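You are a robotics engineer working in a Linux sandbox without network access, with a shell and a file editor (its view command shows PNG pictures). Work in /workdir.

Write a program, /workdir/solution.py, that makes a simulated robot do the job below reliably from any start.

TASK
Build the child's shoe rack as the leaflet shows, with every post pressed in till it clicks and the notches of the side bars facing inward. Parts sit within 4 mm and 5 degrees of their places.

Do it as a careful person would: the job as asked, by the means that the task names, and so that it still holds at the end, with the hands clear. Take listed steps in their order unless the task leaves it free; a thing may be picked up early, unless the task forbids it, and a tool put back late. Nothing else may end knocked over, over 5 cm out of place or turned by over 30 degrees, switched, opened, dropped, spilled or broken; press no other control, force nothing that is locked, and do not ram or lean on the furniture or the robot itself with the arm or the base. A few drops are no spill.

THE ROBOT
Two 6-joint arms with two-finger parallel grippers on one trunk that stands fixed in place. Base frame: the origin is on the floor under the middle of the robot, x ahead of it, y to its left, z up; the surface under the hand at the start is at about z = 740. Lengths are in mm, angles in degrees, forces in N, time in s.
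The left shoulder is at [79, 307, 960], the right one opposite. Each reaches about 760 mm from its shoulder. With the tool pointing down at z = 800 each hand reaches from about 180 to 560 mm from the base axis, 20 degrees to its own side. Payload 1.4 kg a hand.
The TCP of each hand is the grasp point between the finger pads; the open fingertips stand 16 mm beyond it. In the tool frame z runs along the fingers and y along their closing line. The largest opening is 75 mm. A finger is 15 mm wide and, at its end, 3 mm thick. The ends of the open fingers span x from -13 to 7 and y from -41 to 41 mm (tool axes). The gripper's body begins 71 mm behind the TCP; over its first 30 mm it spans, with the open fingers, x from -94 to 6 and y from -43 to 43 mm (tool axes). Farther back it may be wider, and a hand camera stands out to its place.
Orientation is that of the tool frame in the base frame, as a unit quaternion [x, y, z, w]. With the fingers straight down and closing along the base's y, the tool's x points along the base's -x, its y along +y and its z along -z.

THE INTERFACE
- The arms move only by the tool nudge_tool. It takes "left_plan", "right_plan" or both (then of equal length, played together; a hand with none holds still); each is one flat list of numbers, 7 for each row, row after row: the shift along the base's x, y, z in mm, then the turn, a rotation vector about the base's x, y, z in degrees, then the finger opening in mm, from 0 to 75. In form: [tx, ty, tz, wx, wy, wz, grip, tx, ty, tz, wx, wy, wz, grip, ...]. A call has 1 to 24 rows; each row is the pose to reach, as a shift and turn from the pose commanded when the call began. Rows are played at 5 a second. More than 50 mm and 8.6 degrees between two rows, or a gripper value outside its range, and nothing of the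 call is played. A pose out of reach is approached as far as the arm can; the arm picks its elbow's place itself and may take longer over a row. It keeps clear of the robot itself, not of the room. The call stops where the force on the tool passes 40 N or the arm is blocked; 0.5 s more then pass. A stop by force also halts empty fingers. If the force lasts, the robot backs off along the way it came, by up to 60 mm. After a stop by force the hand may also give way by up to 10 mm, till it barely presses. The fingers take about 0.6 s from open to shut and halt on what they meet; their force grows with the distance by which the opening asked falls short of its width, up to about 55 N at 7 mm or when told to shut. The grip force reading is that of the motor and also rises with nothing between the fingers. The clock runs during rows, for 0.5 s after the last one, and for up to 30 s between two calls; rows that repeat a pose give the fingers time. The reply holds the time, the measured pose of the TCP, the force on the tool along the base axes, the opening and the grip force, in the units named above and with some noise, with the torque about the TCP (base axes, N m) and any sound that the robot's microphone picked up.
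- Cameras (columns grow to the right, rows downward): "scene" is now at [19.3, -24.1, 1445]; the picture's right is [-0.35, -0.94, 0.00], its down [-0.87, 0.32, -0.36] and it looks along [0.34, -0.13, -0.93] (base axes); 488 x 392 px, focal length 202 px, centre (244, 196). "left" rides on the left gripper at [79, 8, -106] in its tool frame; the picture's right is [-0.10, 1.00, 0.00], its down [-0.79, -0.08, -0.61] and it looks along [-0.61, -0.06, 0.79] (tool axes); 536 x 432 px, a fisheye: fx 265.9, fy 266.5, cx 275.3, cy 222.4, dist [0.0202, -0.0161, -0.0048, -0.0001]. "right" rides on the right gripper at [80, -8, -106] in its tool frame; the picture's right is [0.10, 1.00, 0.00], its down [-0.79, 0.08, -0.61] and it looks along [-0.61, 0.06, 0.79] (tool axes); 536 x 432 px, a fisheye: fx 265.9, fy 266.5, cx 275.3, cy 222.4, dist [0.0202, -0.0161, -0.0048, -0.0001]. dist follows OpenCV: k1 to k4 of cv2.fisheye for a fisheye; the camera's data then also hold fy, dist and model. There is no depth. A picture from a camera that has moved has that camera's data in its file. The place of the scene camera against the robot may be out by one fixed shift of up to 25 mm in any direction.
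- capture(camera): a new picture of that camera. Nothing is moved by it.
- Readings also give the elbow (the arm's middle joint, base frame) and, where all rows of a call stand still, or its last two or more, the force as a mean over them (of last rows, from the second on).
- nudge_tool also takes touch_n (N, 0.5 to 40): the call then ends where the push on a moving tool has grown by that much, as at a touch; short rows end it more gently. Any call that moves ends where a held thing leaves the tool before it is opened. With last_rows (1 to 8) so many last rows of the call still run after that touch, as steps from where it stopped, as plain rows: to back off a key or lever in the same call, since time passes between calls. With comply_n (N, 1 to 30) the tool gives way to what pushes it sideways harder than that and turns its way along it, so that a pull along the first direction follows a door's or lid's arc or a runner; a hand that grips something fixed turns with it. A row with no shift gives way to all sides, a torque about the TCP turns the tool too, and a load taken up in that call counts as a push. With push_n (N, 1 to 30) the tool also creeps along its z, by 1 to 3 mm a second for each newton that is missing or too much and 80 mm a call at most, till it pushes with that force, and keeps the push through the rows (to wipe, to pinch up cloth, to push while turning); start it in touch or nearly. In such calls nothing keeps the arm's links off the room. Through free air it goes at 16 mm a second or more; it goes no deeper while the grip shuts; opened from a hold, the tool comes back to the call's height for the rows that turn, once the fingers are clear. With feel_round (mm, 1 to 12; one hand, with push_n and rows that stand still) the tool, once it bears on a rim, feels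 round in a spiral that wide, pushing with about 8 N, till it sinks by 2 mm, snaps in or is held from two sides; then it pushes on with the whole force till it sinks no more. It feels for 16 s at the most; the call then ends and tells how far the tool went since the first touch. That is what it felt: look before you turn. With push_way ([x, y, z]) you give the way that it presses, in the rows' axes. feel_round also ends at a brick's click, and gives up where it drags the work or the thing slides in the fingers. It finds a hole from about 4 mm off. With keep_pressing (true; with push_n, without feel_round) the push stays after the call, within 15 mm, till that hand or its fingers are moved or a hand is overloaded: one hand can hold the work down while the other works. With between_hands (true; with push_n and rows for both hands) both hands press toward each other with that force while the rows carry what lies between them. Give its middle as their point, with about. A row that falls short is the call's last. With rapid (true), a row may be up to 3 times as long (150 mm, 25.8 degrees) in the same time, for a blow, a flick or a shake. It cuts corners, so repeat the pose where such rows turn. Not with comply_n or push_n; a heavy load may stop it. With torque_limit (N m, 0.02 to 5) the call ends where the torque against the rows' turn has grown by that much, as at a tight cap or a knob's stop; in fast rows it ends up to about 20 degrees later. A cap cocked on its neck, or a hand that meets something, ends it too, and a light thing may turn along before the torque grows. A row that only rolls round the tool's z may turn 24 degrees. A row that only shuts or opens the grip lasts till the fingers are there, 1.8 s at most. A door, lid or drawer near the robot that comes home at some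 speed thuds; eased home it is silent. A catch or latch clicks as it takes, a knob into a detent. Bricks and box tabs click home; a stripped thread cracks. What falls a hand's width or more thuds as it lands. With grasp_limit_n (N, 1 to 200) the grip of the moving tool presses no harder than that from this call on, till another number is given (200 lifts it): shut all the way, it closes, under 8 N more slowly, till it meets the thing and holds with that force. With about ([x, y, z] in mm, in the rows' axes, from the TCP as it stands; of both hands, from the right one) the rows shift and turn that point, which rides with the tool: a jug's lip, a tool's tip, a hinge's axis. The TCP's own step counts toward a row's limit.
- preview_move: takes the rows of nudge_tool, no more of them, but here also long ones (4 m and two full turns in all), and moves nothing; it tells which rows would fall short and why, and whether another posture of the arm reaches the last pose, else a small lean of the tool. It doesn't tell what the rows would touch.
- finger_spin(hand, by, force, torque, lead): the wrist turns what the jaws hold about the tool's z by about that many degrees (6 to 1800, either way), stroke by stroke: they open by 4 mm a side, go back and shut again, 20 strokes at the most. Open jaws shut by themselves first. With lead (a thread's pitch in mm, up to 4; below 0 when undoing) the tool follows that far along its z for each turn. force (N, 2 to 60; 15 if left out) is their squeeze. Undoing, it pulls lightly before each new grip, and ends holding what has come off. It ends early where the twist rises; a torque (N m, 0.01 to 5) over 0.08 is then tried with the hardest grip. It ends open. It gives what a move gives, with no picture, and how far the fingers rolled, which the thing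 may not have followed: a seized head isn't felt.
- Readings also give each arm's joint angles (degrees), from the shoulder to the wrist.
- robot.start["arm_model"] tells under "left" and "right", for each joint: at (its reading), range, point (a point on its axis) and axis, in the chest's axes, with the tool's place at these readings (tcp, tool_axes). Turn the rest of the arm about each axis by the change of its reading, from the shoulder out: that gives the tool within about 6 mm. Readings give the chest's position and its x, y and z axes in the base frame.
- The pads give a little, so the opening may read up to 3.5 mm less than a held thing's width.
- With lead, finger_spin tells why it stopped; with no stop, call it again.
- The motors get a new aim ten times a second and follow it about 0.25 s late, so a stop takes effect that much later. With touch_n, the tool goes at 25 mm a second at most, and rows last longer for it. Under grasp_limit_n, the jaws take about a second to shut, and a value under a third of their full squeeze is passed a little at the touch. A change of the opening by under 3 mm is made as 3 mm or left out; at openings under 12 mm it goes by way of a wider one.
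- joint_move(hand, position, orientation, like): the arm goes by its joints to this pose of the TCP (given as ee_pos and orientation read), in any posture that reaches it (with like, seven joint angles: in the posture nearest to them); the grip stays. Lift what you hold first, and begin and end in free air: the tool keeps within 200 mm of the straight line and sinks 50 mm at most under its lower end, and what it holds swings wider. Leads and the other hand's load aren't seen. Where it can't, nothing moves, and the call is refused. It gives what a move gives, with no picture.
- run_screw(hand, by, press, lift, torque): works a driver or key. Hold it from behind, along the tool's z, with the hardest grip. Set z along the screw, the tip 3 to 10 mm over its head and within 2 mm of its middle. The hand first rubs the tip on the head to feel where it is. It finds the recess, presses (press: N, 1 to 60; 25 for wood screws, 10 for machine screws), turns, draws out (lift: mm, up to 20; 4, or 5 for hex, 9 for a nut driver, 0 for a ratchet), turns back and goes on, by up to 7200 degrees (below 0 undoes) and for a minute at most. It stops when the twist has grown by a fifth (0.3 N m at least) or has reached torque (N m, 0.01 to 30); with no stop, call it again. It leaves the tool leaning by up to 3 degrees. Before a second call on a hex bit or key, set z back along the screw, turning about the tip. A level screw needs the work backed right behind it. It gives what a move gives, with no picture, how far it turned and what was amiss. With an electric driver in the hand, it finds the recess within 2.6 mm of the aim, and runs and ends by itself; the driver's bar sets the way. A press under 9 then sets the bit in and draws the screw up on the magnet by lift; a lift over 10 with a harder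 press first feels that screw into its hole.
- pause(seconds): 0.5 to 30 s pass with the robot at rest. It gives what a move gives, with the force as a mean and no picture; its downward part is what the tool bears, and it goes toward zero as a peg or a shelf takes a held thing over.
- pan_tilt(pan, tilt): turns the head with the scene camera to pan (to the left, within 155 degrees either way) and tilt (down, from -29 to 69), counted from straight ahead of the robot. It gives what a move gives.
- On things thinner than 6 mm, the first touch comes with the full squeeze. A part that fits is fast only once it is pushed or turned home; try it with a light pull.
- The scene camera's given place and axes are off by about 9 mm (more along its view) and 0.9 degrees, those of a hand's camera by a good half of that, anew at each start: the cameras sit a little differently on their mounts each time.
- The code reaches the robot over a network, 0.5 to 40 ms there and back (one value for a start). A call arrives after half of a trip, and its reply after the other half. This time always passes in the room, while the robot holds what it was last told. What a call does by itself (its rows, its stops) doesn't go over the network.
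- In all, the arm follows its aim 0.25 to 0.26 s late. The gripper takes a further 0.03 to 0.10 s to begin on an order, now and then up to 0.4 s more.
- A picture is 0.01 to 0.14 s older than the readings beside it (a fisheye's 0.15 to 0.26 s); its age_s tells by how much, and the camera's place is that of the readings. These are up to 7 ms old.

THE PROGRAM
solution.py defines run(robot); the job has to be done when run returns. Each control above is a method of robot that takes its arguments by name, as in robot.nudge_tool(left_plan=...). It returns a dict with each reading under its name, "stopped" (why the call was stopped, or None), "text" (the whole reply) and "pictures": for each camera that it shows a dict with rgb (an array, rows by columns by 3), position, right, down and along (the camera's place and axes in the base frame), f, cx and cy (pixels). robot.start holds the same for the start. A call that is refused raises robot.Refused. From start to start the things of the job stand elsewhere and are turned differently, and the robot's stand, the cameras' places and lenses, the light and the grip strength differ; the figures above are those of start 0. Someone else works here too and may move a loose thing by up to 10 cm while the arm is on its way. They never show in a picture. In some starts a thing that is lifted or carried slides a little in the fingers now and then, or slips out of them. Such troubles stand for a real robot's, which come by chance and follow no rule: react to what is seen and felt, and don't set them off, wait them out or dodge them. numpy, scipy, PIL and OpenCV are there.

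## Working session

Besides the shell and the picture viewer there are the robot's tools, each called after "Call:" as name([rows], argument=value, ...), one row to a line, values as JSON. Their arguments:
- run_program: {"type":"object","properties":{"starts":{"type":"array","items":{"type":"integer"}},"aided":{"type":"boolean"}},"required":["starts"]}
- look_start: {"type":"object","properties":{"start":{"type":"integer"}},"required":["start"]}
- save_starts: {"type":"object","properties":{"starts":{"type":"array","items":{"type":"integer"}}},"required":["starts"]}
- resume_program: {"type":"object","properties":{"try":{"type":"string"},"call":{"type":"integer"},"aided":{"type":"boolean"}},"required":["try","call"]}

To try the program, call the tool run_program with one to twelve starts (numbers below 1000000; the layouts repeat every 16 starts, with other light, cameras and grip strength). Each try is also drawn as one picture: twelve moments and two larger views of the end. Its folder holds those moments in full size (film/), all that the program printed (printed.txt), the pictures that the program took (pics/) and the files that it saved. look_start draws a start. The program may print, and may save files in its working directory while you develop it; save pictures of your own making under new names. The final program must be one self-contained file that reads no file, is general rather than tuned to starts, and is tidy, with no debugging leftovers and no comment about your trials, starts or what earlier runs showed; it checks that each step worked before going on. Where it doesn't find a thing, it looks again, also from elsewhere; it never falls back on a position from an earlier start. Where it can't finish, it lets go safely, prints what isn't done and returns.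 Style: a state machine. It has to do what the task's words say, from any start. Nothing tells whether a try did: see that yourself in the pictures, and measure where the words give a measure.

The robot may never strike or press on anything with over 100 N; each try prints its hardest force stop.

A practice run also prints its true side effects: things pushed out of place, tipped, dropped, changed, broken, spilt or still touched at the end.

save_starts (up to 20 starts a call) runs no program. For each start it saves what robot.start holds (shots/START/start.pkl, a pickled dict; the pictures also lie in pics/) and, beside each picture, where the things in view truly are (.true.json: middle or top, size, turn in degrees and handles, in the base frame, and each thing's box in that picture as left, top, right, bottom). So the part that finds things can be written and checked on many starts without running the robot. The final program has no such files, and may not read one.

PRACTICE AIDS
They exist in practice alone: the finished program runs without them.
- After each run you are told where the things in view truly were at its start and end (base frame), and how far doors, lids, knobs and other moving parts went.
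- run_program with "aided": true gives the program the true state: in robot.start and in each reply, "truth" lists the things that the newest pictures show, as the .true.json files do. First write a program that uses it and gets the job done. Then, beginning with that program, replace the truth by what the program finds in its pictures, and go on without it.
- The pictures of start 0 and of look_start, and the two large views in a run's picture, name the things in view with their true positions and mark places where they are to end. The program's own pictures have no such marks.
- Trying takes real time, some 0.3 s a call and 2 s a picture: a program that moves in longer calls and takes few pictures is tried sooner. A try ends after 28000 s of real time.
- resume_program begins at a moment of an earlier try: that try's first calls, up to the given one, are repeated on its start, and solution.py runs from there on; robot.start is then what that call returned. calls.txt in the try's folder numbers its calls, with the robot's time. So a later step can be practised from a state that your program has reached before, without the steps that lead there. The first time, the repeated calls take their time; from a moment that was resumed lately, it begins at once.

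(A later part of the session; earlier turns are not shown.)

View /workdir/runs/035_start304/film.png

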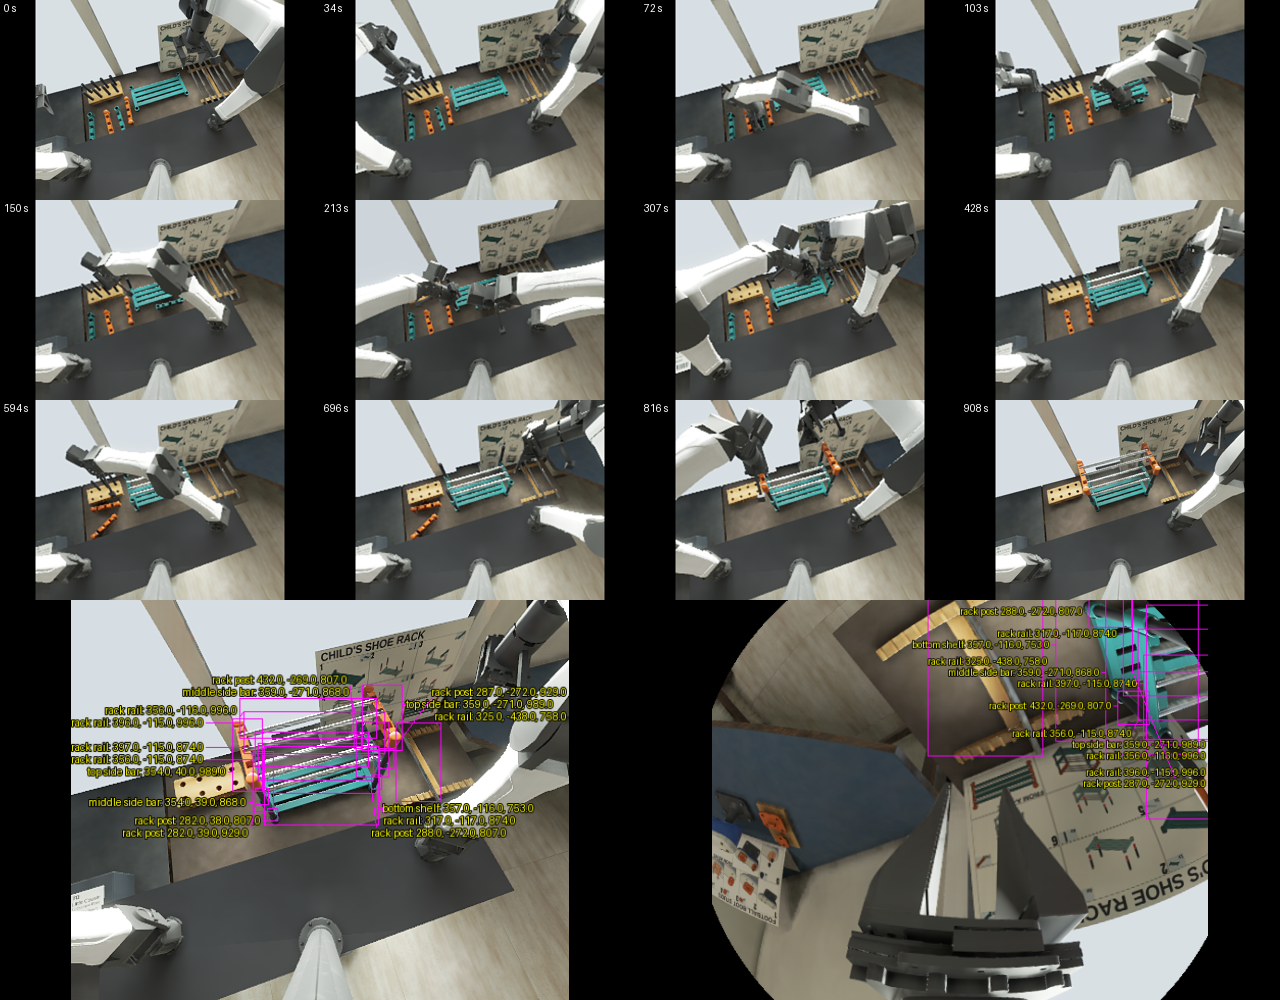

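View /workdir/runs/035_start306/film.png

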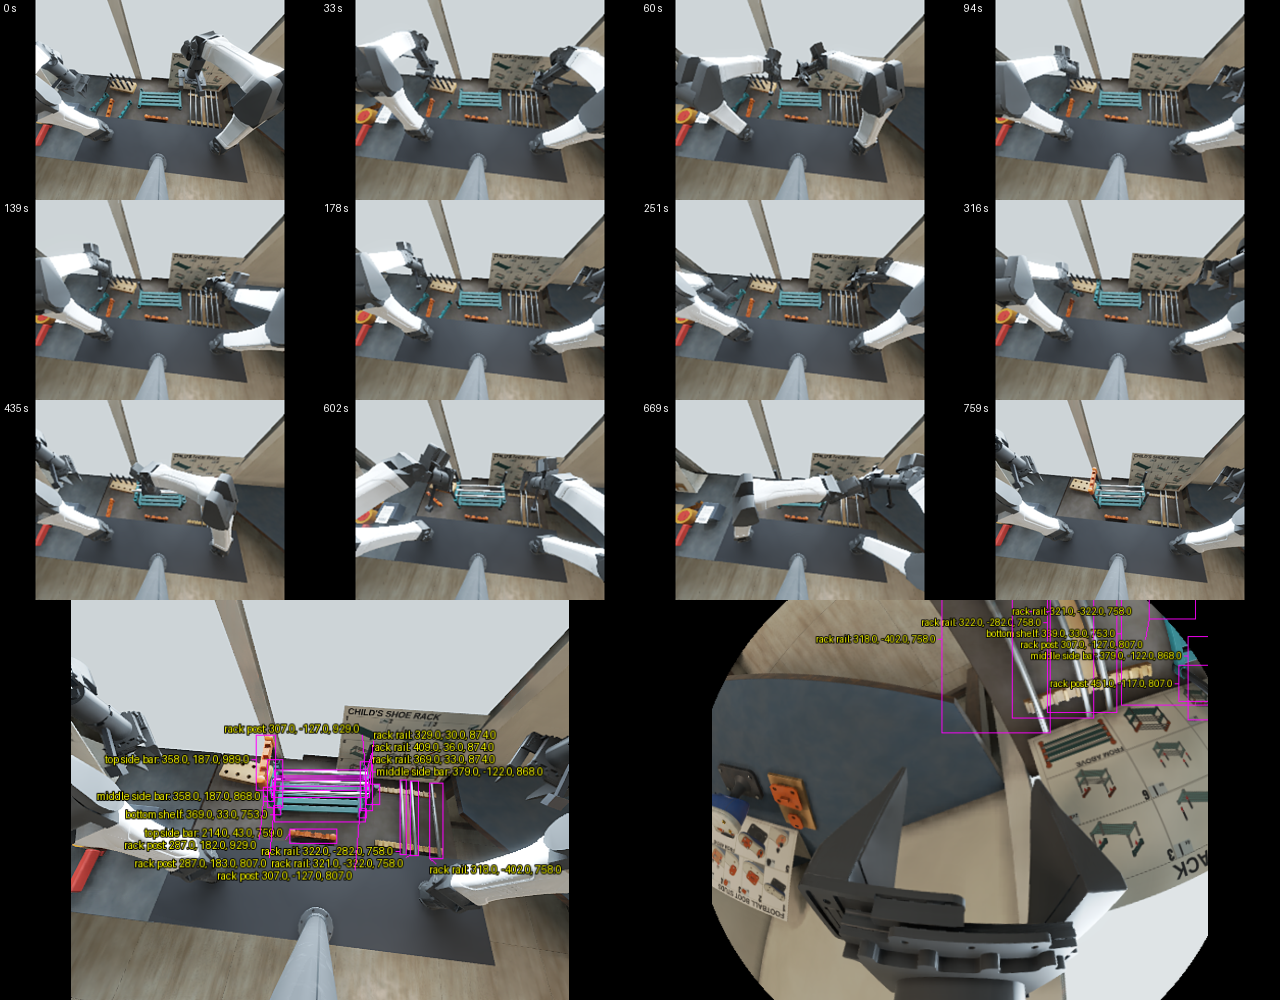

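Call:
save_starts(starts=[301,304,306])

```text
shots/301: start.pkl, pics/000_scene.true.json, pics/000_right.true.json, pics/000_left.true.json
shots/304: start.pkl, pics/000_scene.true.json, pics/000_right.true.json, pics/000_left.true.json
shots/306: start.pkl, pics/000_scene.true.json, pics/000_right.true.json, pics/000_left.true.json
```

```bash
cd /workdir && sed -n 47,76p src/g_plan.py; sed -n 121,198p src/g_plan.py; sed -n 268,294p src/g_plan.py; sed -n 1,108p src/e_room.py
```

```text
def moved_with(kind, old, new, T):
    """Pose T, moved as a part has moved from old to new; a rod's turn about itself or end for end doesn't count."""
    if kind.round:
        a, b = old[:3, 2], new[:3, 2]
        new = pose(aligned(a, np.sign(a @ b) * b)[:3, :3] @ old[:3, :3], new[:3, 3])
    return new @ inv(old) @ T


def way_in(purpose, T):
    """The direction in which a hand comes to its pose."""
    if purpose == "meet":
        return T[..., :3, 2]
    across = T[..., :3, 1] * (purpose == "pick")
    return unit(across * across[..., 2:] - UP)


class Planner:
    """Rates hand poses by reach and clearance, and finds the cheapest chain of grasps that brings a part to its seat."""

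    HAND_OVER = {POST: 3.0, RAIL: 3.0, MIDDLE_BAR: 8.0, TOP_BAR: 8.0}
    SET_DOWN, CHEAP, DEAR = 4.0, 4.5, 12.0

    def __init__(self, belief, room, sight, start):
        self.belief, self.room, self.sight = belief, room, sight
        self.random, self.shunned, self.whim, self.squeeze = np.random.default_rng(2), [], 0.0, 8.0
        self.fields = {hand: View(hand, start["pictures"][hand]) for hand in HANDS}
        for hand, field in self.fields.items():
            field.cover_hand(MOUNTS[hand], WIDE)
            field.open = cv2.erode(field.open, np.ones((21, 21)))

    def stations(self, kind):
        """Poses in the air at which a part may go from hand to hand."""
        level = aligned(kind.axis, np.array([0, 1.0, 0])) @ at(*-kind.shape.ball[:3])
        if kind.round:
            return [at(x, 0, z) @ turn("z", yaw + end) @ level
                    for x, z in ((300, 1080), (380, 1060), (350, 1150)) for yaw in (0, -25, 25) for end in (0, 180)]
        random = np.random.default_rng(round(10 * self.whim))
        draws = random.uniform([290, -50, 1060, 0, -1, 0], [420, 50, 1170, 360, 1, 360], (400, 6))
        return [at(x, y, z) @ turn("z", yaw) @ turn("x", np.arcsin(rise) / DEG) @ turn("y", roll) @ level
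                for x, y, z, yaw, rise, roll in draws]

    def spots(self, part):
        """Poses for a bar on the table, with free room round them; rods would roll away."""
        if part.kind.round:
            return []
        low, high = self.room.low + 20, self.room.high - 20
        steps = np.arange(2500)[:, None] * [0.81917, 0.67104, 0.5497] + self.whim
        places = np.r_[low, 0] + steps % 1 * np.r_[high - low, 360]
        places = np.array([at(x, y, TABLE) @ turn("z", angle) @ part.kind.rests[0] for x, y, angle in places])
        balls = moved_balls(places, part.kind.balls)
        inside = np.all((balls[..., :2] > low) & (balls[..., :2] < high), (1, 2))
        return places[inside][self.room.distances(balls[inside] + [0, 0, 14, 0], [part]).min((0, 2)) > 13][:300]

    @staticmethod
    def apart(kind, grasps):
        """For each two grasps: nothing if both hands fit on the part at once, else infinity."""
        hands = np.array([moved_balls(g.pose, hand_balls(g.opening + 10)[0]) for g in grasps])
        if kind.round:
            hands[..., 0], hands[..., 1] = norm(hands[..., :2]), 0
        return np.array([np.where(ball_gaps(hands, balls) > 14, 0, np.inf) for balls in hands])

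    def relays(self, part, grasps, value, wanted, spots, stations):
        """Lowers the value of each grasp where a spot on the table, or the other hand at a station, helps.

        Returns the first moves of these ways, and the cost of going on from each spot.
        Without stations, only the handy grasps and the wanted ones are followed up.
        """
        moves, onward, price = {}, np.zeros(0), np.array([g.cost for g in grasps])
        apart = self.apart(part.kind, grasps) if len(stations) else None
        used = {hand: wanted[hand] | (price < 1) | bool(len(stations)) for hand in HANDS}
        air, table = ({hand: self.options(hand, part, grasps, places, purpose, used[hand]) for hand in HANDS if len(places)}
                      for places, purpose in ((stations, "meet"), (spots, "pick")))
        for _, hand in itertools.product(range(3), HANDS):
            other = OTHER[hand]
            if table:
                onward = np.min([(table[h][0] + price + value[h]).min(1) for h in HANDS], 0)
                total = table[hand][0] + onward[:, None] + self.SET_DOWN
                for g in np.flatnonzero(total.min(0) < value[hand]):
                    s = total[:, g].argmin()
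                    value[hand][g] = total[s, g]
                    moves[hand, g] = Move(total[s, g], "set_down", hand, part, spots[s], table[hand][1][s, g], grasps[g].opening)
            for g in range(len(grasps)) if air else ():
                total = air[hand][0][:, g, None] + apart[g] + air[other][0] + price + value[other] + self.HAND_OVER[part.kind]
                s, k = np.unravel_index(total.argmin(), total.shape)
                if total[s, k] < value[hand][g]:
                    T, value[hand][g] = air[hand][1][s, g], total[s, k]
                    place = T @ inv(grasps[g].pose)
                    partner = Move(0, "meet", other, part, place, air[other][1][s, k], grasps[k].opening + 10)
                    moves[hand, g] = Move(total[s, k], "hand_over", hand, part, place, T, grasps[g].opening + 10, partner)
        return moves, onward

    def helps(self, part):
        """Ever more help for a part, each with the cost above which it is worth weighing: spots, and stations."""
        spots = self.spots(part)
        if len(spots):
            yield self.CHEAP, spots, ()
        yield self.DEAR if len(spots) else self.CHEAP, spots, self.stations(part.kind)

    def seatings(self, part, grasps, seat):
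        """For each hand and grasp, the cost of bringing the part home; and the moves that do it."""
        place, value, moves = self.belief.shelf.pose @ seat.pose, {}, {}
        places = [place, place @ turn("y", 180)][:1 + part.kind.round]
        for hand in HANDS:
            cost, T = self.options(hand, part, grasps, places, "press" if part.kind is POST else "fit")
            value[hand] = cost.min(0) + [0 if g.firm else np.inf for g in grasps]
            for g, end in enumerate(cost.argmin(0)):
                moves[hand, g] = Move(value[hand][g], "fit", hand, part, place, T[end, g], grasps[g].opening)
        return value, moves
                body = self.room.body(move.hand, q, move.opening).reshape(-1, 4)
                gaps = np.minimum(gaps, [ball_gaps(moved_balls(post.pose, POST.balls), body) for post in posts])
        return np.minimum((gaps - gaps.min()) / 2, 10)

    def stow(self, bar, seat, future):
        """The next move toward standing a bar where it is easy to bring to its seat in the future.

        By then the table will have more room, so no grasp counts as a dead end.
        """
        grasps, moves = GRASPS[bar.kind], [Move(np.inf, "set_down", bar.hand, bar, None, None, 0)]
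        with self.room.foreseen(future[0], ()):
            spots = self.spots(bar)
        with self.room.foreseen(*future):
            value = {hand: cost.clip(max=12) for hand, cost in self.seatings(bar, grasps, seat)[0].items()}
            onward = self.relays(bar, grasps, value, dict.fromkeys(HANDS, False), spots, ())[1]
        if bar.hand:
            holds = [(self.present_grasp(bar), moves[0]._replace(cost=0))]
        else:
            holds = self.holds(bar, grasps + self.makeshifts(bar), "pick")[:12]
        for grasp, move in holds if len(spots) else ():
            cost, T = self.options(move.hand, bar, [grasp], spots, "pick")
            total = move.cost + self.SET_DOWN + cost[:, 0] + onward
            s = total.argmin()
            move = move._replace(place=spots[s], tool=T[s, 0], opening=grasp.opening) if bar.hand else move
            moves.append(move._replace(cost=total[s]))
        return min(moves, key=lambda move: move.cost)

# ---------------------------------------------------------------- keeping clear

class Room:
    """What the arms must keep clear of, and ways round it."""

    FAR, ENOUGH = 45.0, 18.0

    def __init__(self, belief):
        self.belief = belief
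        self.window, self.leaflet_end = 560.0, 0.0
        self.low = self.high = None
        self.filled, self.gone = (), ()
        self.random = np.random.default_rng(1)

    @contextlib.contextmanager
    def foreseen(self, filled, gone):
        """For a while, some seats count as filled and the loose things of some kinds as gone."""
        self.filled, self.gone = filled, gone
        try:
            yield
        finally:
            self.filled, self.gone = (), ()

    def obstacles(self, ignore):
        things = [t for t in self.belief.known() if not (t in ignore or t.hand or t.kind in self.gone and not t.built)]
        return [(t.kind, t.pose) for t in things] + [(s.kind, self.belief.shelf.pose @ s.pose) for s in self.filled]

    def take_stock(self):
        """Only the part of the table on which the kit lies is taken to be free of other things."""
        points = np.vstack([apply(t.pose, t.kind.shape.points)[:, :2] for t in self.belief.known() if not t.hand]
                           + ([] if self.low is None else [[self.low, self.high]]))
        self.low, self.high = points.min(0), points.max(0)

    @staticmethod
    def trunk(P):
        """Distance from the robot's mast and from the plate that bears its arms."""
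        beyond = np.stack([P[..., 0] - 160, P[..., 2] - 860], -1)
        return np.minimum(norm(np.maximum(beyond, 0)) + np.minimum(beyond.max(-1), 0), norm(P[..., :2]) - 70)

    def walls(self, P):
        """Distance from the table, the window, the leaflet and the robot's trunk."""
        x, y, height = P[..., 0], P[..., 1], P[..., 2] - TABLE
        leaflet = np.maximum(self.window - LEAFLET_LEAN * (1 - height / LEAFLET_HEIGHT) - x, y - self.leaflet_end)
        return np.min([height, self.window - x, leaflet, self.trunk(P)], 0)

    def unknown(self, P):
        """Distance from where other things may stand about."""
        y, height = P[..., 1], P[..., 2] - TABLE
        if self.low is None:
            return height - 135
        beyond = np.maximum(y - self.high[1], self.low[1] - y)
        return np.minimum(np.maximum(28 - beyond, height - 70), np.maximum(150 - beyond, height - 215))

    def distances(self, balls, ignore=()):
        """Distance of each ball from the room, and from the things that no hand holds, up to FAR."""
        flat = balls.reshape(-1, 4)
        centres, radii = flat[:, :3], flat[:, 3]
        unknown, gaps = self.unknown(centres) - radii, np.full(len(flat), np.inf)
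        walls = np.minimum(self.walls(centres) - radii, np.maximum(unknown, 3 + 0.06 * unknown))
        low = np.flatnonzero(centres[:, 2] - radii < TABLE + 270 + self.FAR)
        lows, highs = (centres[low] + k * (radii[low, None] + self.FAR) for k in (-1, 1))
        for kind, T in self.obstacles(ignore):
            corners = apply(T, kind.shape.corners)
            near = low[np.all((highs > corners.min(0)) & (lows < corners.max(0)), 1)]
            if len(near):
                gaps[near] = np.minimum(gaps[near], kind.solid.distance(apply(inv(T), centres[near])))
        return np.minimum([walls, gaps - radii], self.FAR).reshape(2, *balls.shape[:-1])

    def body(self, hand, q, opening, load=None):
        """The balls of an arm and of its load, each grown by the room that it is to be given."""
        kin = self.belief.kin[hand]
        balls, room = arm_balls(kin, q, opening)
        balls[..., 3] += room
        if load:
            balls = np.concatenate([moved_balls(kin.forward(q) @ load.pose, load.kind.balls), balls], -2)
        return balls

    def own_gap(self, hand, q, balls):
        """How far a hand is from its shoulder, and from being stopped at the trunk.

        The robot guards its trunk by its own readings, and as if the hand were wide open.
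        """
        guard, room = (part[:-7] for part in hand_balls(WIDE))
        centres = apply(self.belief.kin[hand].forward(q - self.belief.errors[hand][:6]), guard[:, :3])
        spare = np.min(self.trunk(centres + 10 * UP) - guard[:, 3] - 6 - 2 * room, -1)
        return np.minimum(ball_gaps(balls[..., :-LINK_BALLS, :], balls[..., -3:, :]) + 20, 2 * spare)

    def leeway(self, hand, q, opening):
        """How far these postures are from those that the robot would not even aim at."""
        balls = self.body(hand, q, opening)
        head = balls[..., :-LINK_BALLS, :]
        gaps = np.minimum(self.own_gap(hand, q, balls), np.min(self.trunk(head[..., :3]) - head[..., 3], -1) + 12)
        return np.minimum(gaps, 4 * self.belief.kin[hand].margin(q))

    def clearances(self, hand, q, opening, load=None, ignore=(), alone=False):
        """The least distance of the arm from the room, from the things and from the robot, for an array of postures."""
        balls = self.body(hand, q, opening, load)
        gaps = self.own_gap(hand, q, balls)
        if not alone:
            belief, other = self.belief, OTHER[hand]
            load = belief.held(other)
            others = self.body(other, belief.angles(other), belief.opening[other], None if load in ignore else load)
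            gaps = np.minimum(gaps, ball_gaps(balls, others))
        return np.stack([*self.distances(balls[..., :-UPPER_ARM, :], ignore).min(-1), gaps], -1)

    def clearance(self, *args, **kwargs):
        return self.clearances(*args, **kwargs).min(-1)
```

```bash
cd /workdir && (python dev/fake.py 0 2 > /tmp/f2.txt 2>&1 & python dev/fake.py 0 0 > /tmp/f0.txt 2>&1; wait); cat /tmp/f2.txt /tmp/f0.txt; python - <<'EOF'
import pickle,numpy as np
np.set_printoptions(precision=1,suppress=True)
L=pickle.load(open('/workdir/dev/layouts.pkl','rb'))
for n in (0,2): print(n,L[n]['shelf'][:3,3],L[n]['holder'][:3,3],[t[:3,3] for t in L[n]['top']],L[n]['wall'])
EOF
ls runs | grep -E "start(2|18|34|50|66|82|98|114|130|146|162|178|194|210|226|242)$" | tr '\n' ' '; ls runs/035_start304/pics | tail -16 | tr '\n' ' '
```

```text
The rack is built.
L2 166s calls 304 pics 97 rows 2753 worst (-3, 'pick', 'right top bar', 'right') Mpl6 sl Ppl0 fl0 Ppl1 fl1 Ppl0 fl0 Ppl1 fl1 Mpl3 fl0 Mpl4 fl2 Rpr2 lr Rpr2 lr Rpr1 lr v01 v11 v11 v11 v11 v11 v11 v11 v10 Tpl8 sl Tpl15 sl Ppl0 fl0 Ppl3 fl2 Ppl0 fl0 Ppl2 fl1 Tpl2 fl0 Tpr2 fr0 Rpr5 lr Rpr7 lr Rpr7 lr v11 v11 v11 v11 v11 v11
MB 500
The rack is built.
L0 44s calls 292 pics 95 rows 2657 worst (2, 'pick', 'upper near rail', 'right') Ppl0 fl0 Ppr1 fr0 Ppl0 fl0 Ppr1 fr0 Mpr6 fr2 Mpl6 fl3 Rpr1 lr Rpr1 lr Rpr1 lr v11 v11 v11 v11 v11 v11 Tpl7 sl Ppl1 fl0 Ppr2 fr0 Ppl0 fl0 Ppr2 fr0 Tpl2 fl1 Tpl10 sl Tpr2 fr0 Rpr3 lr Rpr5 lr Rpr5 lr v11 v11 v11 v11 v11 v11
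MB 486
0 [ 357. -115.  740.] [ 325. -459.  740.] [array([241., 203., 740.]), array([287.,  86., 740.])] [ 560.  495. -164.]
2 [369.  33. 740.] [ 324. -302.  740.] [array([242., 395., 740.]), array([214.,  43., 740.])] [559. 494.  -7.]
021_start2 023_start2 024_start2 025_start2 028_start18 029_start34 031_start114 034_start242 591_left.json 591_left.png 592_right.json 592_right.png 595_right.json 595_right.png 602_right.json 602_right.png 606_right.json 606_right.png 616_right.json 616_right.png 629_right.json 629_right.png 637_right.json 637_right.png 
```

```bash
cd /workdir/dev && cat > t151.py <<'EOF'
from common import *
import fake
def stage(n,step,keep=None):
    L=fake.LAY[n]; rb=fake.Fake(n); job=Job(rb); b=job.belief
    b.put(b.shelf,L['shelf'],spread(1,.1))
    for t,k in zip(b.things[1:3],('block','holder')):
        b.put(t,L[k],spread(1,.1)); kind,slots,d=STORES[t.kind]
        for p,x in zip(b.of(kind),slots): b.put(p,t.pose@x,d,t)
    for kind,k in((MIDDLE_BAR,'middle'),(TOP_BAR,'top')):
        for p,x in zip(b.of(kind),L[k]): b.put(p,x,spread(1,.1))
    job.room.window,job.room.leaflet_end=L['wall'][[0,2]]+[-8,8]; job.room.take_stock()
    for seat in list(itertools.chain(*job.steps))[:step]:
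        p=next(t for t in b.of(seat.kind) if not t.built and not (t.kind is RAIL and b.of(RAIL).index(t)==keep))
        b.put(p,b.shelf.pose@seat.pose,SEATED,b.shelf); p.built=True; seat.part=p; seat.done=True
    return job
if __name__=='__main__':
  for n in range(16):
    out=[]
    for keep in range(6):
        job=stage(n,17,keep); pl=job.planner; p=job.belief.of(RAIL)[keep]; seat=job.steps[5][2]
        out.append((round(p.pose[1,3]),round(float(pl.pick([p],[seat])[0][1].cost),1)))
    v,m=pl.seatings(p,GRASPS[RAIL],seat); g=v['right'].argmin(); T=m['right',g].tool; k=job.belief.kin['right']
    print(n,out,'seat',np.isfinite(v['right']).sum(),np.isfinite(v['left']).sum(),v['right'].min().round(1),k.margin(k.inverse(np.array([T,shifted(T,65*UP)]))).round(1))
EOF
python t151.py; cd ..; python - <<'EOF'
import sys; sys.path.insert(0,'/workdir')
from mont import mont
import cv2,glob
fs=sorted(glob.glob('runs/035_start304/pics/*.png'),key=lambda f:int(f.split('/')[-1].split('_')[0]))[-6:]
ims=[]
for f in fs:
    im=cv2.imread(f); cv2.putText(im,f.split('/')[-1],(5,15),0,.5,(0,255,255),1); ims.append(im)
mont(ims,'v/a.png',3,1)
EOF
```

```text
0 [(-559, 3.0), (-519, 2.8), (-479, 5.4), (-439, 5.3), (-399, 2.8), (-359, 2.7)] seat 18 6 1.2 [32.8 18. ]
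1 [(-344, 5.1), (-304, 4.9), (-264, 7.5), (-224, 10.1), (-184, 4.9), (-144, 7.5)] seat 14 18 3.4 [43.1 26.6]
2 [(-402, 3.2), (-362, 3.1), (-322, 5.7), (-282, 6.7), (-242, 3.1), (-202, 5.7)] seat 16 14 1.5 [31.8 15.4]
3 [(-508, 3.3), (-468, 3.1), (-428, 5.7), (-388, 5.7), (-348, 3.1), (-308, 5.7)] seat 18 18 1.5 [31.9 15.6]
4 [(-459, 3.7), (-419, 3.5), (-379, 6.1), (-339, 8.4), (-299, 3.5), (-259, 6.1)] seat 16 18 1.9 [30.6 13.4]
5 [(-509, 2.8), (-469, 2.6), (-429, 5.2), (-389, 5.9), (-349, 2.6), (-309, 5.1)] seat 12 16 1.0 [33.5 18.7]
6 [(-359, 5.5), (-319, 5.4), (-279, 8.0), (-239, 10.3), (-199, 5.4), (-159, 8.0)] seat 18 18 3.8 [40.5 17.4]
7 [(-499, 3.6), (-459, 3.4), (-419, 6.0), (-379, 6.0), (-339, 3.4), (-299, 3.4)] seat 18 14 1.8 [30.6 13.9]
8 [(-423, 3.4), (-383, 3.3), (-343, 5.8), (-303, 8.7), (-263, 3.3), (-223, 5.8)] seat 14 18 1.7 [31.3 14.5]
9 [(-425, 4.4), (-385, 3.8), (-345, 5.9), (-305, 6.0), (-265, 3.8), (-225, 5.9)] seat 18 12 2.0 [20.9 15. ]
10 [(-522, 2.9), (-482, 2.7), (-442, 5.3), (-402, 5.3), (-362, 2.7), (-322, 2.7)] seat 18 16 1.1 [33.8 18.3]
11 [(-482, 4.7), (-442, 3.9), (-402, 6.2), (-362, 6.1), (-322, 3.9), (-282, 5.1)] seat 18 10 3.3 [25.5  9.2]
12 [(-416, 5.0), (-376, 5.0), (-336, 5.8), (-296, 5.8), (-256, 5.0), (-216, 5.8)] seat 16 12 1.4 [32.5 16.3]
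13 [(-476, 5.2), (-436, 5.1), (-396, 7.2), (-356, 7.2), (-316, 5.1), (-276, 5.3)] seat 18 18 3.5 [48.5 33.1]
14 [(-422, 4.5), (-382, 4.3), (-342, 6.9), (-302, 6.9), (-262, 4.3), (-222, 6.9)] seat 16 18 2.8 [28.6 10.2]
15 [(-430, 3.1), (-390, 3.0), (-350, 5.5), (-310, 5.7), (-270, 3.0), (-230, 5.5)] seat 18 12 1.4 [32.4 16.5]
```

View /workdir/v/a.png

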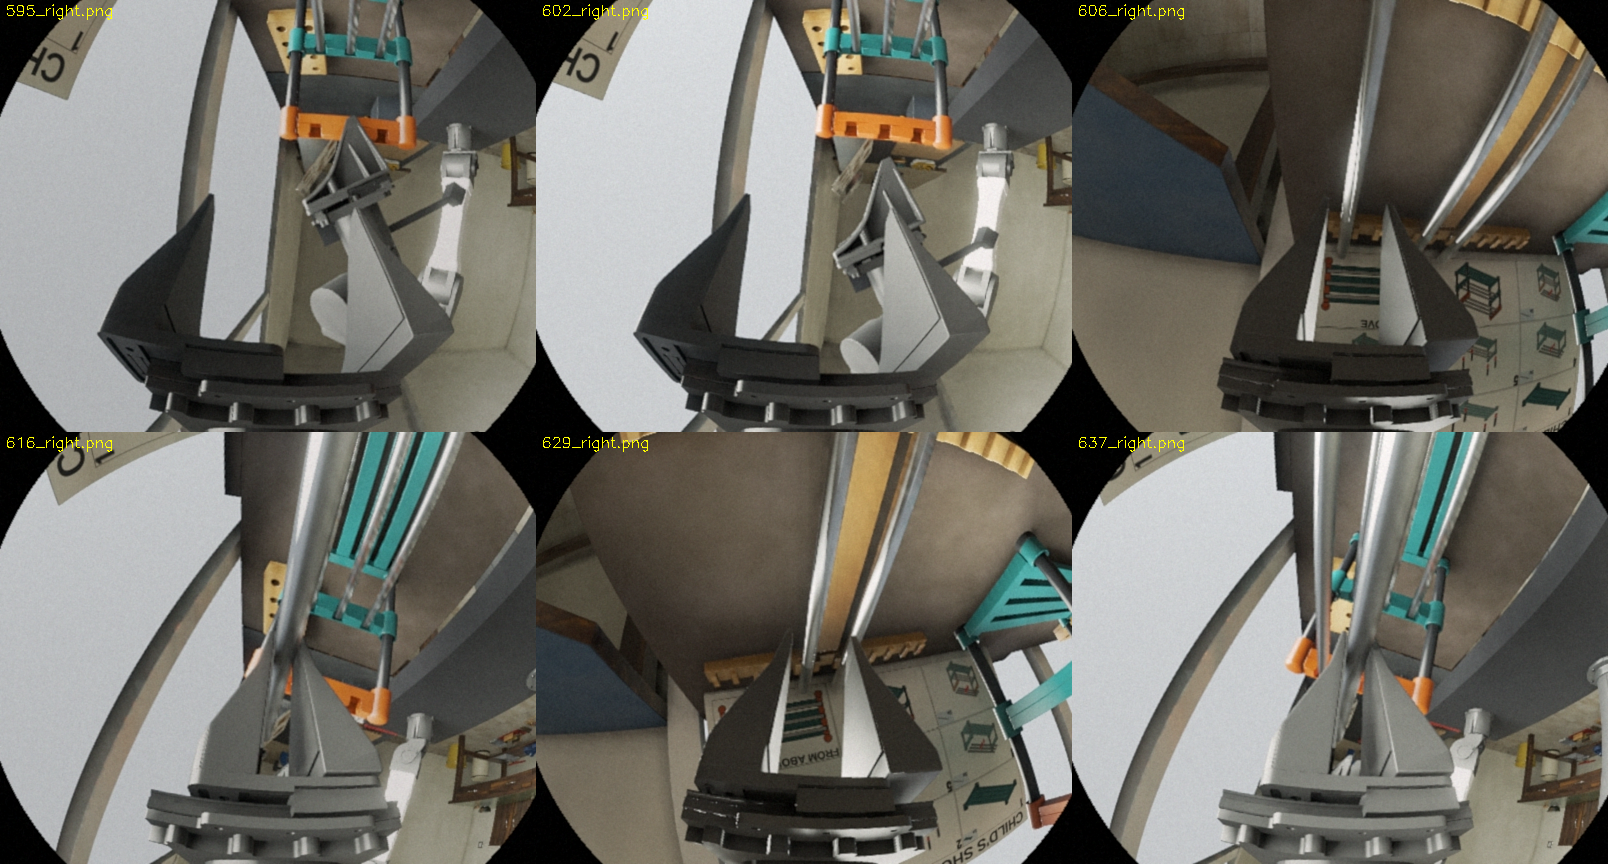

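```bash
cd /workdir/dev && sed -n 15,41p ../src/c_belief.py; sed -n 82,88p ../src/c_belief.py; cat > t152.py <<'EOF'
from t151 import *
import glob
E=[]
for f in sorted(glob.glob('/workdir/runs/03[134]_*'))[:30]:
    s=sorted(glob.glob(f+'/snaps/state*_choose.pkl'),key=number)
    if len(s)>3: E.append(load_obj(s[3]).belief.errors)
pickle.dump(E,open('errors.pkl','wb'))
print(len(E),np.std([e['left'][:6] for e in E],0)/DEG)
for e in E[:12]:
    row=[]
    for step in (0,4,9,13):
        job=stage(2,step); job.belief.errors=e; pl=job.planner; bar=job.belief.of(TOP_BAR)[1]
        m=pl.easiest(bar,'pick'); mk=pl.holds(bar,MAKESHIFTS[TOP_BAR],'pick')[0][1] if step in (0,13) else m
        c=job.room.clearances(m.hand,job.belief.kin[m.hand].inverse(m.tool),m.opening,ignore=[bar],alone=True)
        row.append(f'{m.cost:5.1f}{m.hand[0]} mk{mk.cost:5.1f} {c.round()}')
    print(*row,sep=' | ')
EOF
python t152.py
```

```text
class Belief:
    """A Kalman filter over the errors of both arms' joints, the cameras' mounts and the poses of the things.

    A joint truly stands at its reading plus an offset, its play, its sag under the arm's weight and a slow drift.
    """

    PLAY = np.array([0.22, 0.16, 0.1, 0.08, 0.12, 0.1]) * DEG
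    SAG = np.array([0, 0.1, 0.1, 0.5, 0.5, 0]) * DEG
    USUAL_TORQUE = np.array([0, 7, 5.5, 0.5, 0, 0])
    DRIFT = np.array([0.12, 0.12, 0.15, 0.15, 0.15, 0.15]) * DEG

    def __init__(self, start):
        self.kin = {hand: Kinematics(start, hand) for hand in HANDS}
        self.joints = {"left": slice(0, 24), "right": slice(24, 48)}
        self.lenses = {"left": slice(48, 54), "right": slice(54, 60), "scene": slice(60, 66)}
        self.things = [Thing(kind, slice(66 + 6 * i, 72 + 6 * i)) for i, kind in enumerate(KIT)]
        self.shelf = self.things[0]
        self.size = self.things[-1].slot.stop
        self.P = np.zeros((self.size, self.size))
        self.errors = {hand: np.r_[np.zeros(6), self.PLAY, self.SAG, np.zeros(6)] for hand in HANDS}
        self.mounts = dict(MOUNTS, scene=np.eye(4))
        self.q, self.lean, self.opening = {}, {}, {}
        for hand in HANDS:
            deviations = np.r_[np.full(6, 1.8 * DEG), np.full(6, 0.06 * DEG), 0.7 * self.SAG, self.DRIFT]
            self.P[self.joints[hand], self.joints[hand]] = np.diag(deviations ** 2)
            self.P[self.lenses[hand], self.lenses[hand]] = spread([2.5, 2.5, 7], 0.35)

    def error_terms(self, hand, q, lean):
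        sag = self.kin[hand].weight_torque(q) - self.USUAL_TORQUE
        return np.hstack([np.eye(6), np.diag(-lean), np.diag(sag), np.eye(6)])

    def joint_error(self, hand, q, lean):
        return self.error_terms(hand, q, lean) @ self.errors[hand]

30 [0.72 0.38 0.5  1.25 1.24 2.44]
  3.3l mk  4.4 [ 7. 45.  7.] |   3.4l mk  3.4 [ 7. 13.  7.] |   3.6l mk  3.6 [ 9. 10.  6.] |   3.7l mk  8.0 [ 9. 10.  6.]
  5.7l mk  4.4 [ 5. 44. 21.] |   5.7l mk  5.7 [ 5. 18. 21.] |   5.9l mk  5.9 [ 9. 10.  1.] |   6.0l mk  8.0 [ 9. 10.  1.]
  5.7l mk  4.4 [ 5. 44. 20.] |   5.7l mk  5.7 [ 5. 18. 20.] |  24.7l mk 24.7 [ 9. 10. -1.] |  24.8l mk  5.8 [ 9. 10. -1.]
  4.4l mk  4.4 [ 9. 45.  4.] |   4.4l mk  4.4 [ 9. 30.  4.] |   4.4l mk  4.4 [ 9. 10.  4.] |   4.4l mk  8.0 [ 9. 10.  4.]
  4.9l mk  4.4 [ 9. 45.  3.] |   4.9l mk  4.9 [ 9. 30.  3.] |   4.9l mk  4.9 [ 9. 10.  3.] |   4.9l mk  6.2 [ 9. 10.  3.]
  2.8l mk  4.4 [ 9. 45. 13.] |   2.8l mk  2.8 [ 9. 30. 13.] |   2.8l mk  2.8 [ 9. 10. 13.] |   2.9l mk  4.7 [ 9. 10. 13.]
  5.0l mk  4.4 [ 7. 45.  3.] |   5.1l mk  5.1 [ 7. 13.  3.] |   5.6l mk  5.6 [ 9. 10.  2.] |   5.7l mk  8.0 [ 9. 10.  2.]
  3.3l mk  4.4 [ 7. 45. 10.] |   3.3l mk  3.3 [ 7. 13. 10.] |   4.3l mk  4.3 [ 9. 10.  4.] |   4.4l mk  5.7 [ 9. 10.  4.]
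  3.8l mk  4.4 [ 7. 45.  5.] |   3.9l mk  3.9 [ 7. 13.  5.] |   4.0l mk  4.0 [ 9. 10.  5.] |   4.1l mk  7.2 [ 9. 10.  5.]
  5.7l mk  4.4 [ 5. 44. 19.] |   5.7l mk  5.7 [ 5. 18. 19.] |  23.9l mk 23.9 [ 9. 10. -1.] |  24.0l mk  8.0 [ 9. 10. -1.]
  5.7l mk  4.4 [ 5. 44. 17.] |   5.7l mk  5.7 [ 5. 18. 17.] |  26.8r mk 26.8 [ 7. 19. -1.] |  26.8r mk  5.9 [ 7. 19. -1.]
  5.7l mk  4.4 [ 5. 44. 20.] |   5.7l mk  5.7 [ 5. 18. 20.] |   6.2l mk  6.2 [ 9. 10.  1.] |   6.3l mk  8.0 [ 9. 10.  1.]
```

```bash
cd /workdir; ls runs/035_start301/pics | grep png | sort -n | tail -62 | tr '\n' ' '
```

```text
600_left.png 604_right.png 615_right.png 627_right.png 632_right.png 637_right.png 650_right.png 657_right.png 664_right.png 678_right.png 682_right.png 686_right.png 694_right.png 708_left.png 712_right.png 718_left.png 722_right.png 723_left.png 724_right.png 730_right.png 733_right.png 737_right.png 742_right.png 746_right.png 750_right.png 754_right.png 757_right.png 761_right.png 765_right.png 769_right.png 773_right.png 778_right.png 782_right.png 786_right.png 791_right.png 795_right.png 799_right.png 803_right.png 811_right.png 815_right.png 819_right.png 823_right.png 829_right.png 834_right.png 840_right.png 844_right.png 848_right.png 854_right.png 860_right.png 864_right.png 868_right.png 872_right.png 879_right.png 889_right.png 893_right.png 897_right.png 901_right.png 907_right.png 912_right.png 916_right.png 920_right.png 924_right.png 
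```

```bash
cd /workdir/dev && ls ../runs/035_start306/pics | grep png | sort -n | head -30 | tr '\n' ' '; cat ../runs/035_start306/pics/000_left.json | tr -d ' \n' | cut -c1-600; echo; cat > t153.py <<'EOF'
from common import *
def cam(p): return pose(np.array([p['right'],p['down'],p['along']]).T,p['position'])
def survey(run,start,count):
    f=folder(f'{run}.{start}'); st=pickle.load(open(f'/workdir/shots/{start}/start.pkl','rb'))
    class R: start=st
    job=Job(R); b=job.belief; pics=sorted((x for x in glob.glob(f+'/pics/*.png') if '/000_' not in x),key=number)
    M={h:inv(b.kin[h].forward(job.arms[h].q))@cam(st['pictures'][h]) for h in HANDS}
    for h in HANDS: b.moved(h,b.kin[h].inverse(job.PARKS[h]),np.zeros(6),75.); job.arms[h].wait=lambda:None
    views={h:[] for h in HANDS}; ims=[]
    for x in pics[:count]:
        h=x[:-4].split('_')[-1]; p=json.load(open(x[:-4]+'.json')); p['rgb']=cv2.imread(x)[:,:,::-1]
        if h=='scene':
            ov=job.sight.view('scene',p); job.sight.discover(ov,(150,700)); job.room.window,job.room.leaflet_end=job.sight.back_of_table(ov)+[-15,15]; continue
        b.moved(h,b.kin[h].inverse(cam(p)@inv(M[h])),np.zeros(6),75.)
        R.capture=staticmethod(lambda camera:{'pictures':{h:p}}); before=set(b.known())
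        v=job.look(h); views[h].append(v)
        if len(views[h])==3: job.sight.find_fingers(h,views[h])
        print(os.path.basename(x),'new',[(t.kind.name,t.pose[:3,3].round().tolist()) for t in b.known() if t not in before and not t.base],'lost',[t.kind.name for t in before if t.pose is None],'missing',[t.kind.name for t in b.things if t.pose is None][:3],'rails',[(t.seen,t.misses) for t in b.of(RAIL)])
        im=overlay(job.sight,v,s=1); cv2.putText(im,os.path.basename(x),(5,15),0,.5,(0,255,255),1); ims.append(im)
    return job,ims
if __name__=='__main__':
    job,ims=survey(35,int(sys.argv[1]),int(sys.argv[2])); mont(ims[:12],'/workdir/v/a.png',3,1)
EOF
python t153.py 306 10
```

```text
000_left.png 000_right.png 000_scene.png 006_scene.png 010_left.png 015_left.png 020_left.png 025_right.png 029_right.png 034_right.png 040_left.png 050_left.png 055_right.png 061_left.png 062_right.png 076_left.png 091_left.png 096_right.png 101_left.png 102_right.png 115_left.png 124_left.png 129_right.png 132_left.png 133_right.png 146_left.png 157_left.png 162_right.png 169_left.png 173_right.png {"position":[165.8,495.8,1065.5],"right":[0.0783,0.997,0.0024],"down":[0.7984,-0.0641,0.5987],"along":[0.5969,-0.0449,-0.801],"f":265.9,"cx":275.3,"cy":222.4,"fy":266.5,"dist":[0.0202,-0.0161,-0.0048,-0.0001],"model":"fisheye","age_s":0.175}

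010_left.png new [('post block', [448.0, 352.0, 740.0]), ('middle bar', [283.0, 490.0, 740.0])] lost [] missing ['rail holder', 'middle bar', 'top bar'] rails [(0, 0), (0, 0), (0, 0), (0, 0), (0, 0), (0, 0)]
015_left.png new [('middle bar', [238.0, 281.0, 740.0]), ('top bar', [235.0, 396.0, 740.0]), ('top bar', [237.0, 23.0, 752.0])] lost [] missing ['rail holder', 'rail', 'rail'] rails [(0, 0), (0, 0), (0, 0), (0, 0), (0, 0), (0, 0)]
020_left.png new [] lost [] missing ['rail holder', 'rail', 'rail'] rails [(0, 0), (0, 0), (0, 0), (0, 0), (0, 0), (0, 0)]
025_right.png new [] lost [] missing ['rail holder', 'rail', 'rail'] rails [(0, 0), (0, 0), (0, 0), (0, 0), (0, 0), (0, 0)]
029_right.png new [('rail holder', [298.0, -305.0, 740.0])] lost [] missing [] rails [(1, 0), (1, 0), (1, 0), (1, 0), (1, 0), (1, 0)]
034_right.png new [] lost [] missing [] rails [(2, 0), (2, 0), (2, 0), (2, 0), (2, 0), (2, 0)]
040_left.png new [] lost [] missing [] rails [(2, 0), (2, 0), (2, 0), (2, 0), (2, 0), (2, 0)]
050_left.png new [] lost [] missing [] rails [(2, 0), (2, 0), (2, 0), (2, 0), (2, 0), (2, 0)]
055_right.png new [] lost [] missing [] rails [(2, 0), (2, 0), (2, 0), (2, 0), (2, 0), (2, 0)]
```

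View /workdir/v/a.png

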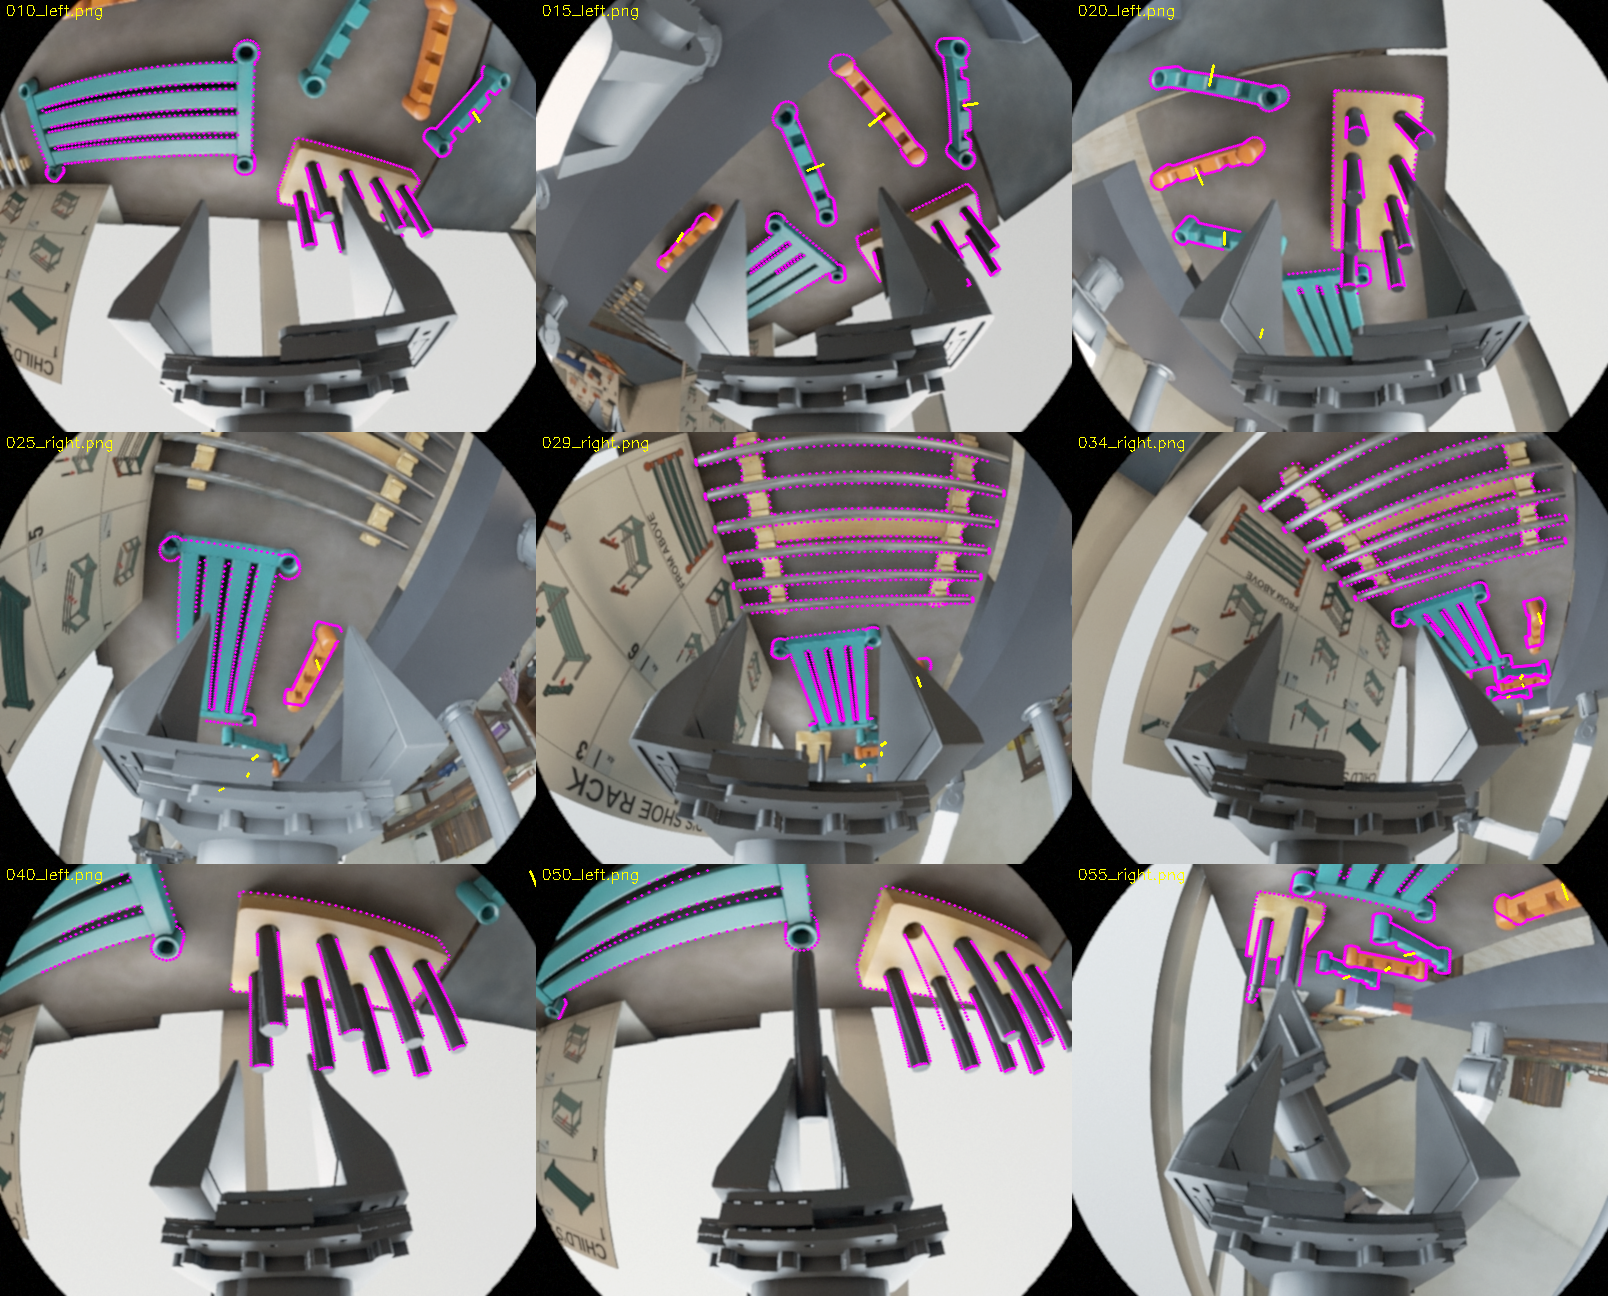

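```bash
cd /workdir/dev && python t153.py 304 13 | cut -c1-260
```

```text
010_left.png new [('post block', [450.0, 204.0, 740.0]), ('top bar', [295.0, 91.0, 740.0])] lost [] missing ['rail holder', 'middle bar', 'middle bar'] rails [(0, 0), (0, 0), (0, 0), (0, 0), (0, 0), (0, 0)]
015_left.png new [('middle bar', [250.0, 296.0, 740.0])] lost [] missing ['rail holder', 'middle bar', 'top bar'] rails [(0, 0), (0, 0), (0, 0), (0, 0), (0, 0), (0, 0)]
020_left.png new [('top bar', [240.0, 203.0, 740.0])] lost [] missing ['rail holder', 'middle bar', 'rail'] rails [(0, 0), (0, 0), (0, 0), (0, 0), (0, 0), (0, 0)]
025_right.png new [] lost [] missing ['rail holder', 'middle bar', 'rail'] rails [(0, 0), (0, 0), (0, 0), (0, 0), (0, 0), (0, 0)]
029_right.png new [('rail holder', [319.0, -459.0, 740.0])] lost [] missing ['middle bar'] rails [(1, 0), (1, 0), (1, 0), (1, 0), (1, 0), (1, 0)]
034_right.png new [] lost [] missing ['middle bar'] rails [(2, 0), (2, 0), (2, 0), (2, 0), (2, 0), (2, 0)]
039_left.png new [] lost [] missing ['middle bar'] rails [(2, 0), (2, 0), (2, 0), (2, 0), (2, 0), (2, 0)]
044_left.png new [] lost [] missing ['middle bar'] rails [(3, 0), (2, 0), (2, 0), (3, 0), (3, 0), (3, 0)]
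048_left.png new [('middle bar', [237.0, 140.0, 740.0])] lost [] missing [] rails [(4, 0), (2, 0), (2, 0), (3, 0), (3, 0), (3, 0)]
059_right.png new [] lost [] missing [] rails [(4, 0), (2, 0), (2, 0), (3, 0), (3, 0), (3, 0)]
070_right.png new [] lost [] missing [] rails [(4, 0), (2, 0), (2, 0), (3, 0), (3, 0), (3, 0)]
081_left.png new [] lost [] missing [] rails [(4, 0), (2, 0), (2, 0), (3, 0), (3, 0), (3, 0)]
```

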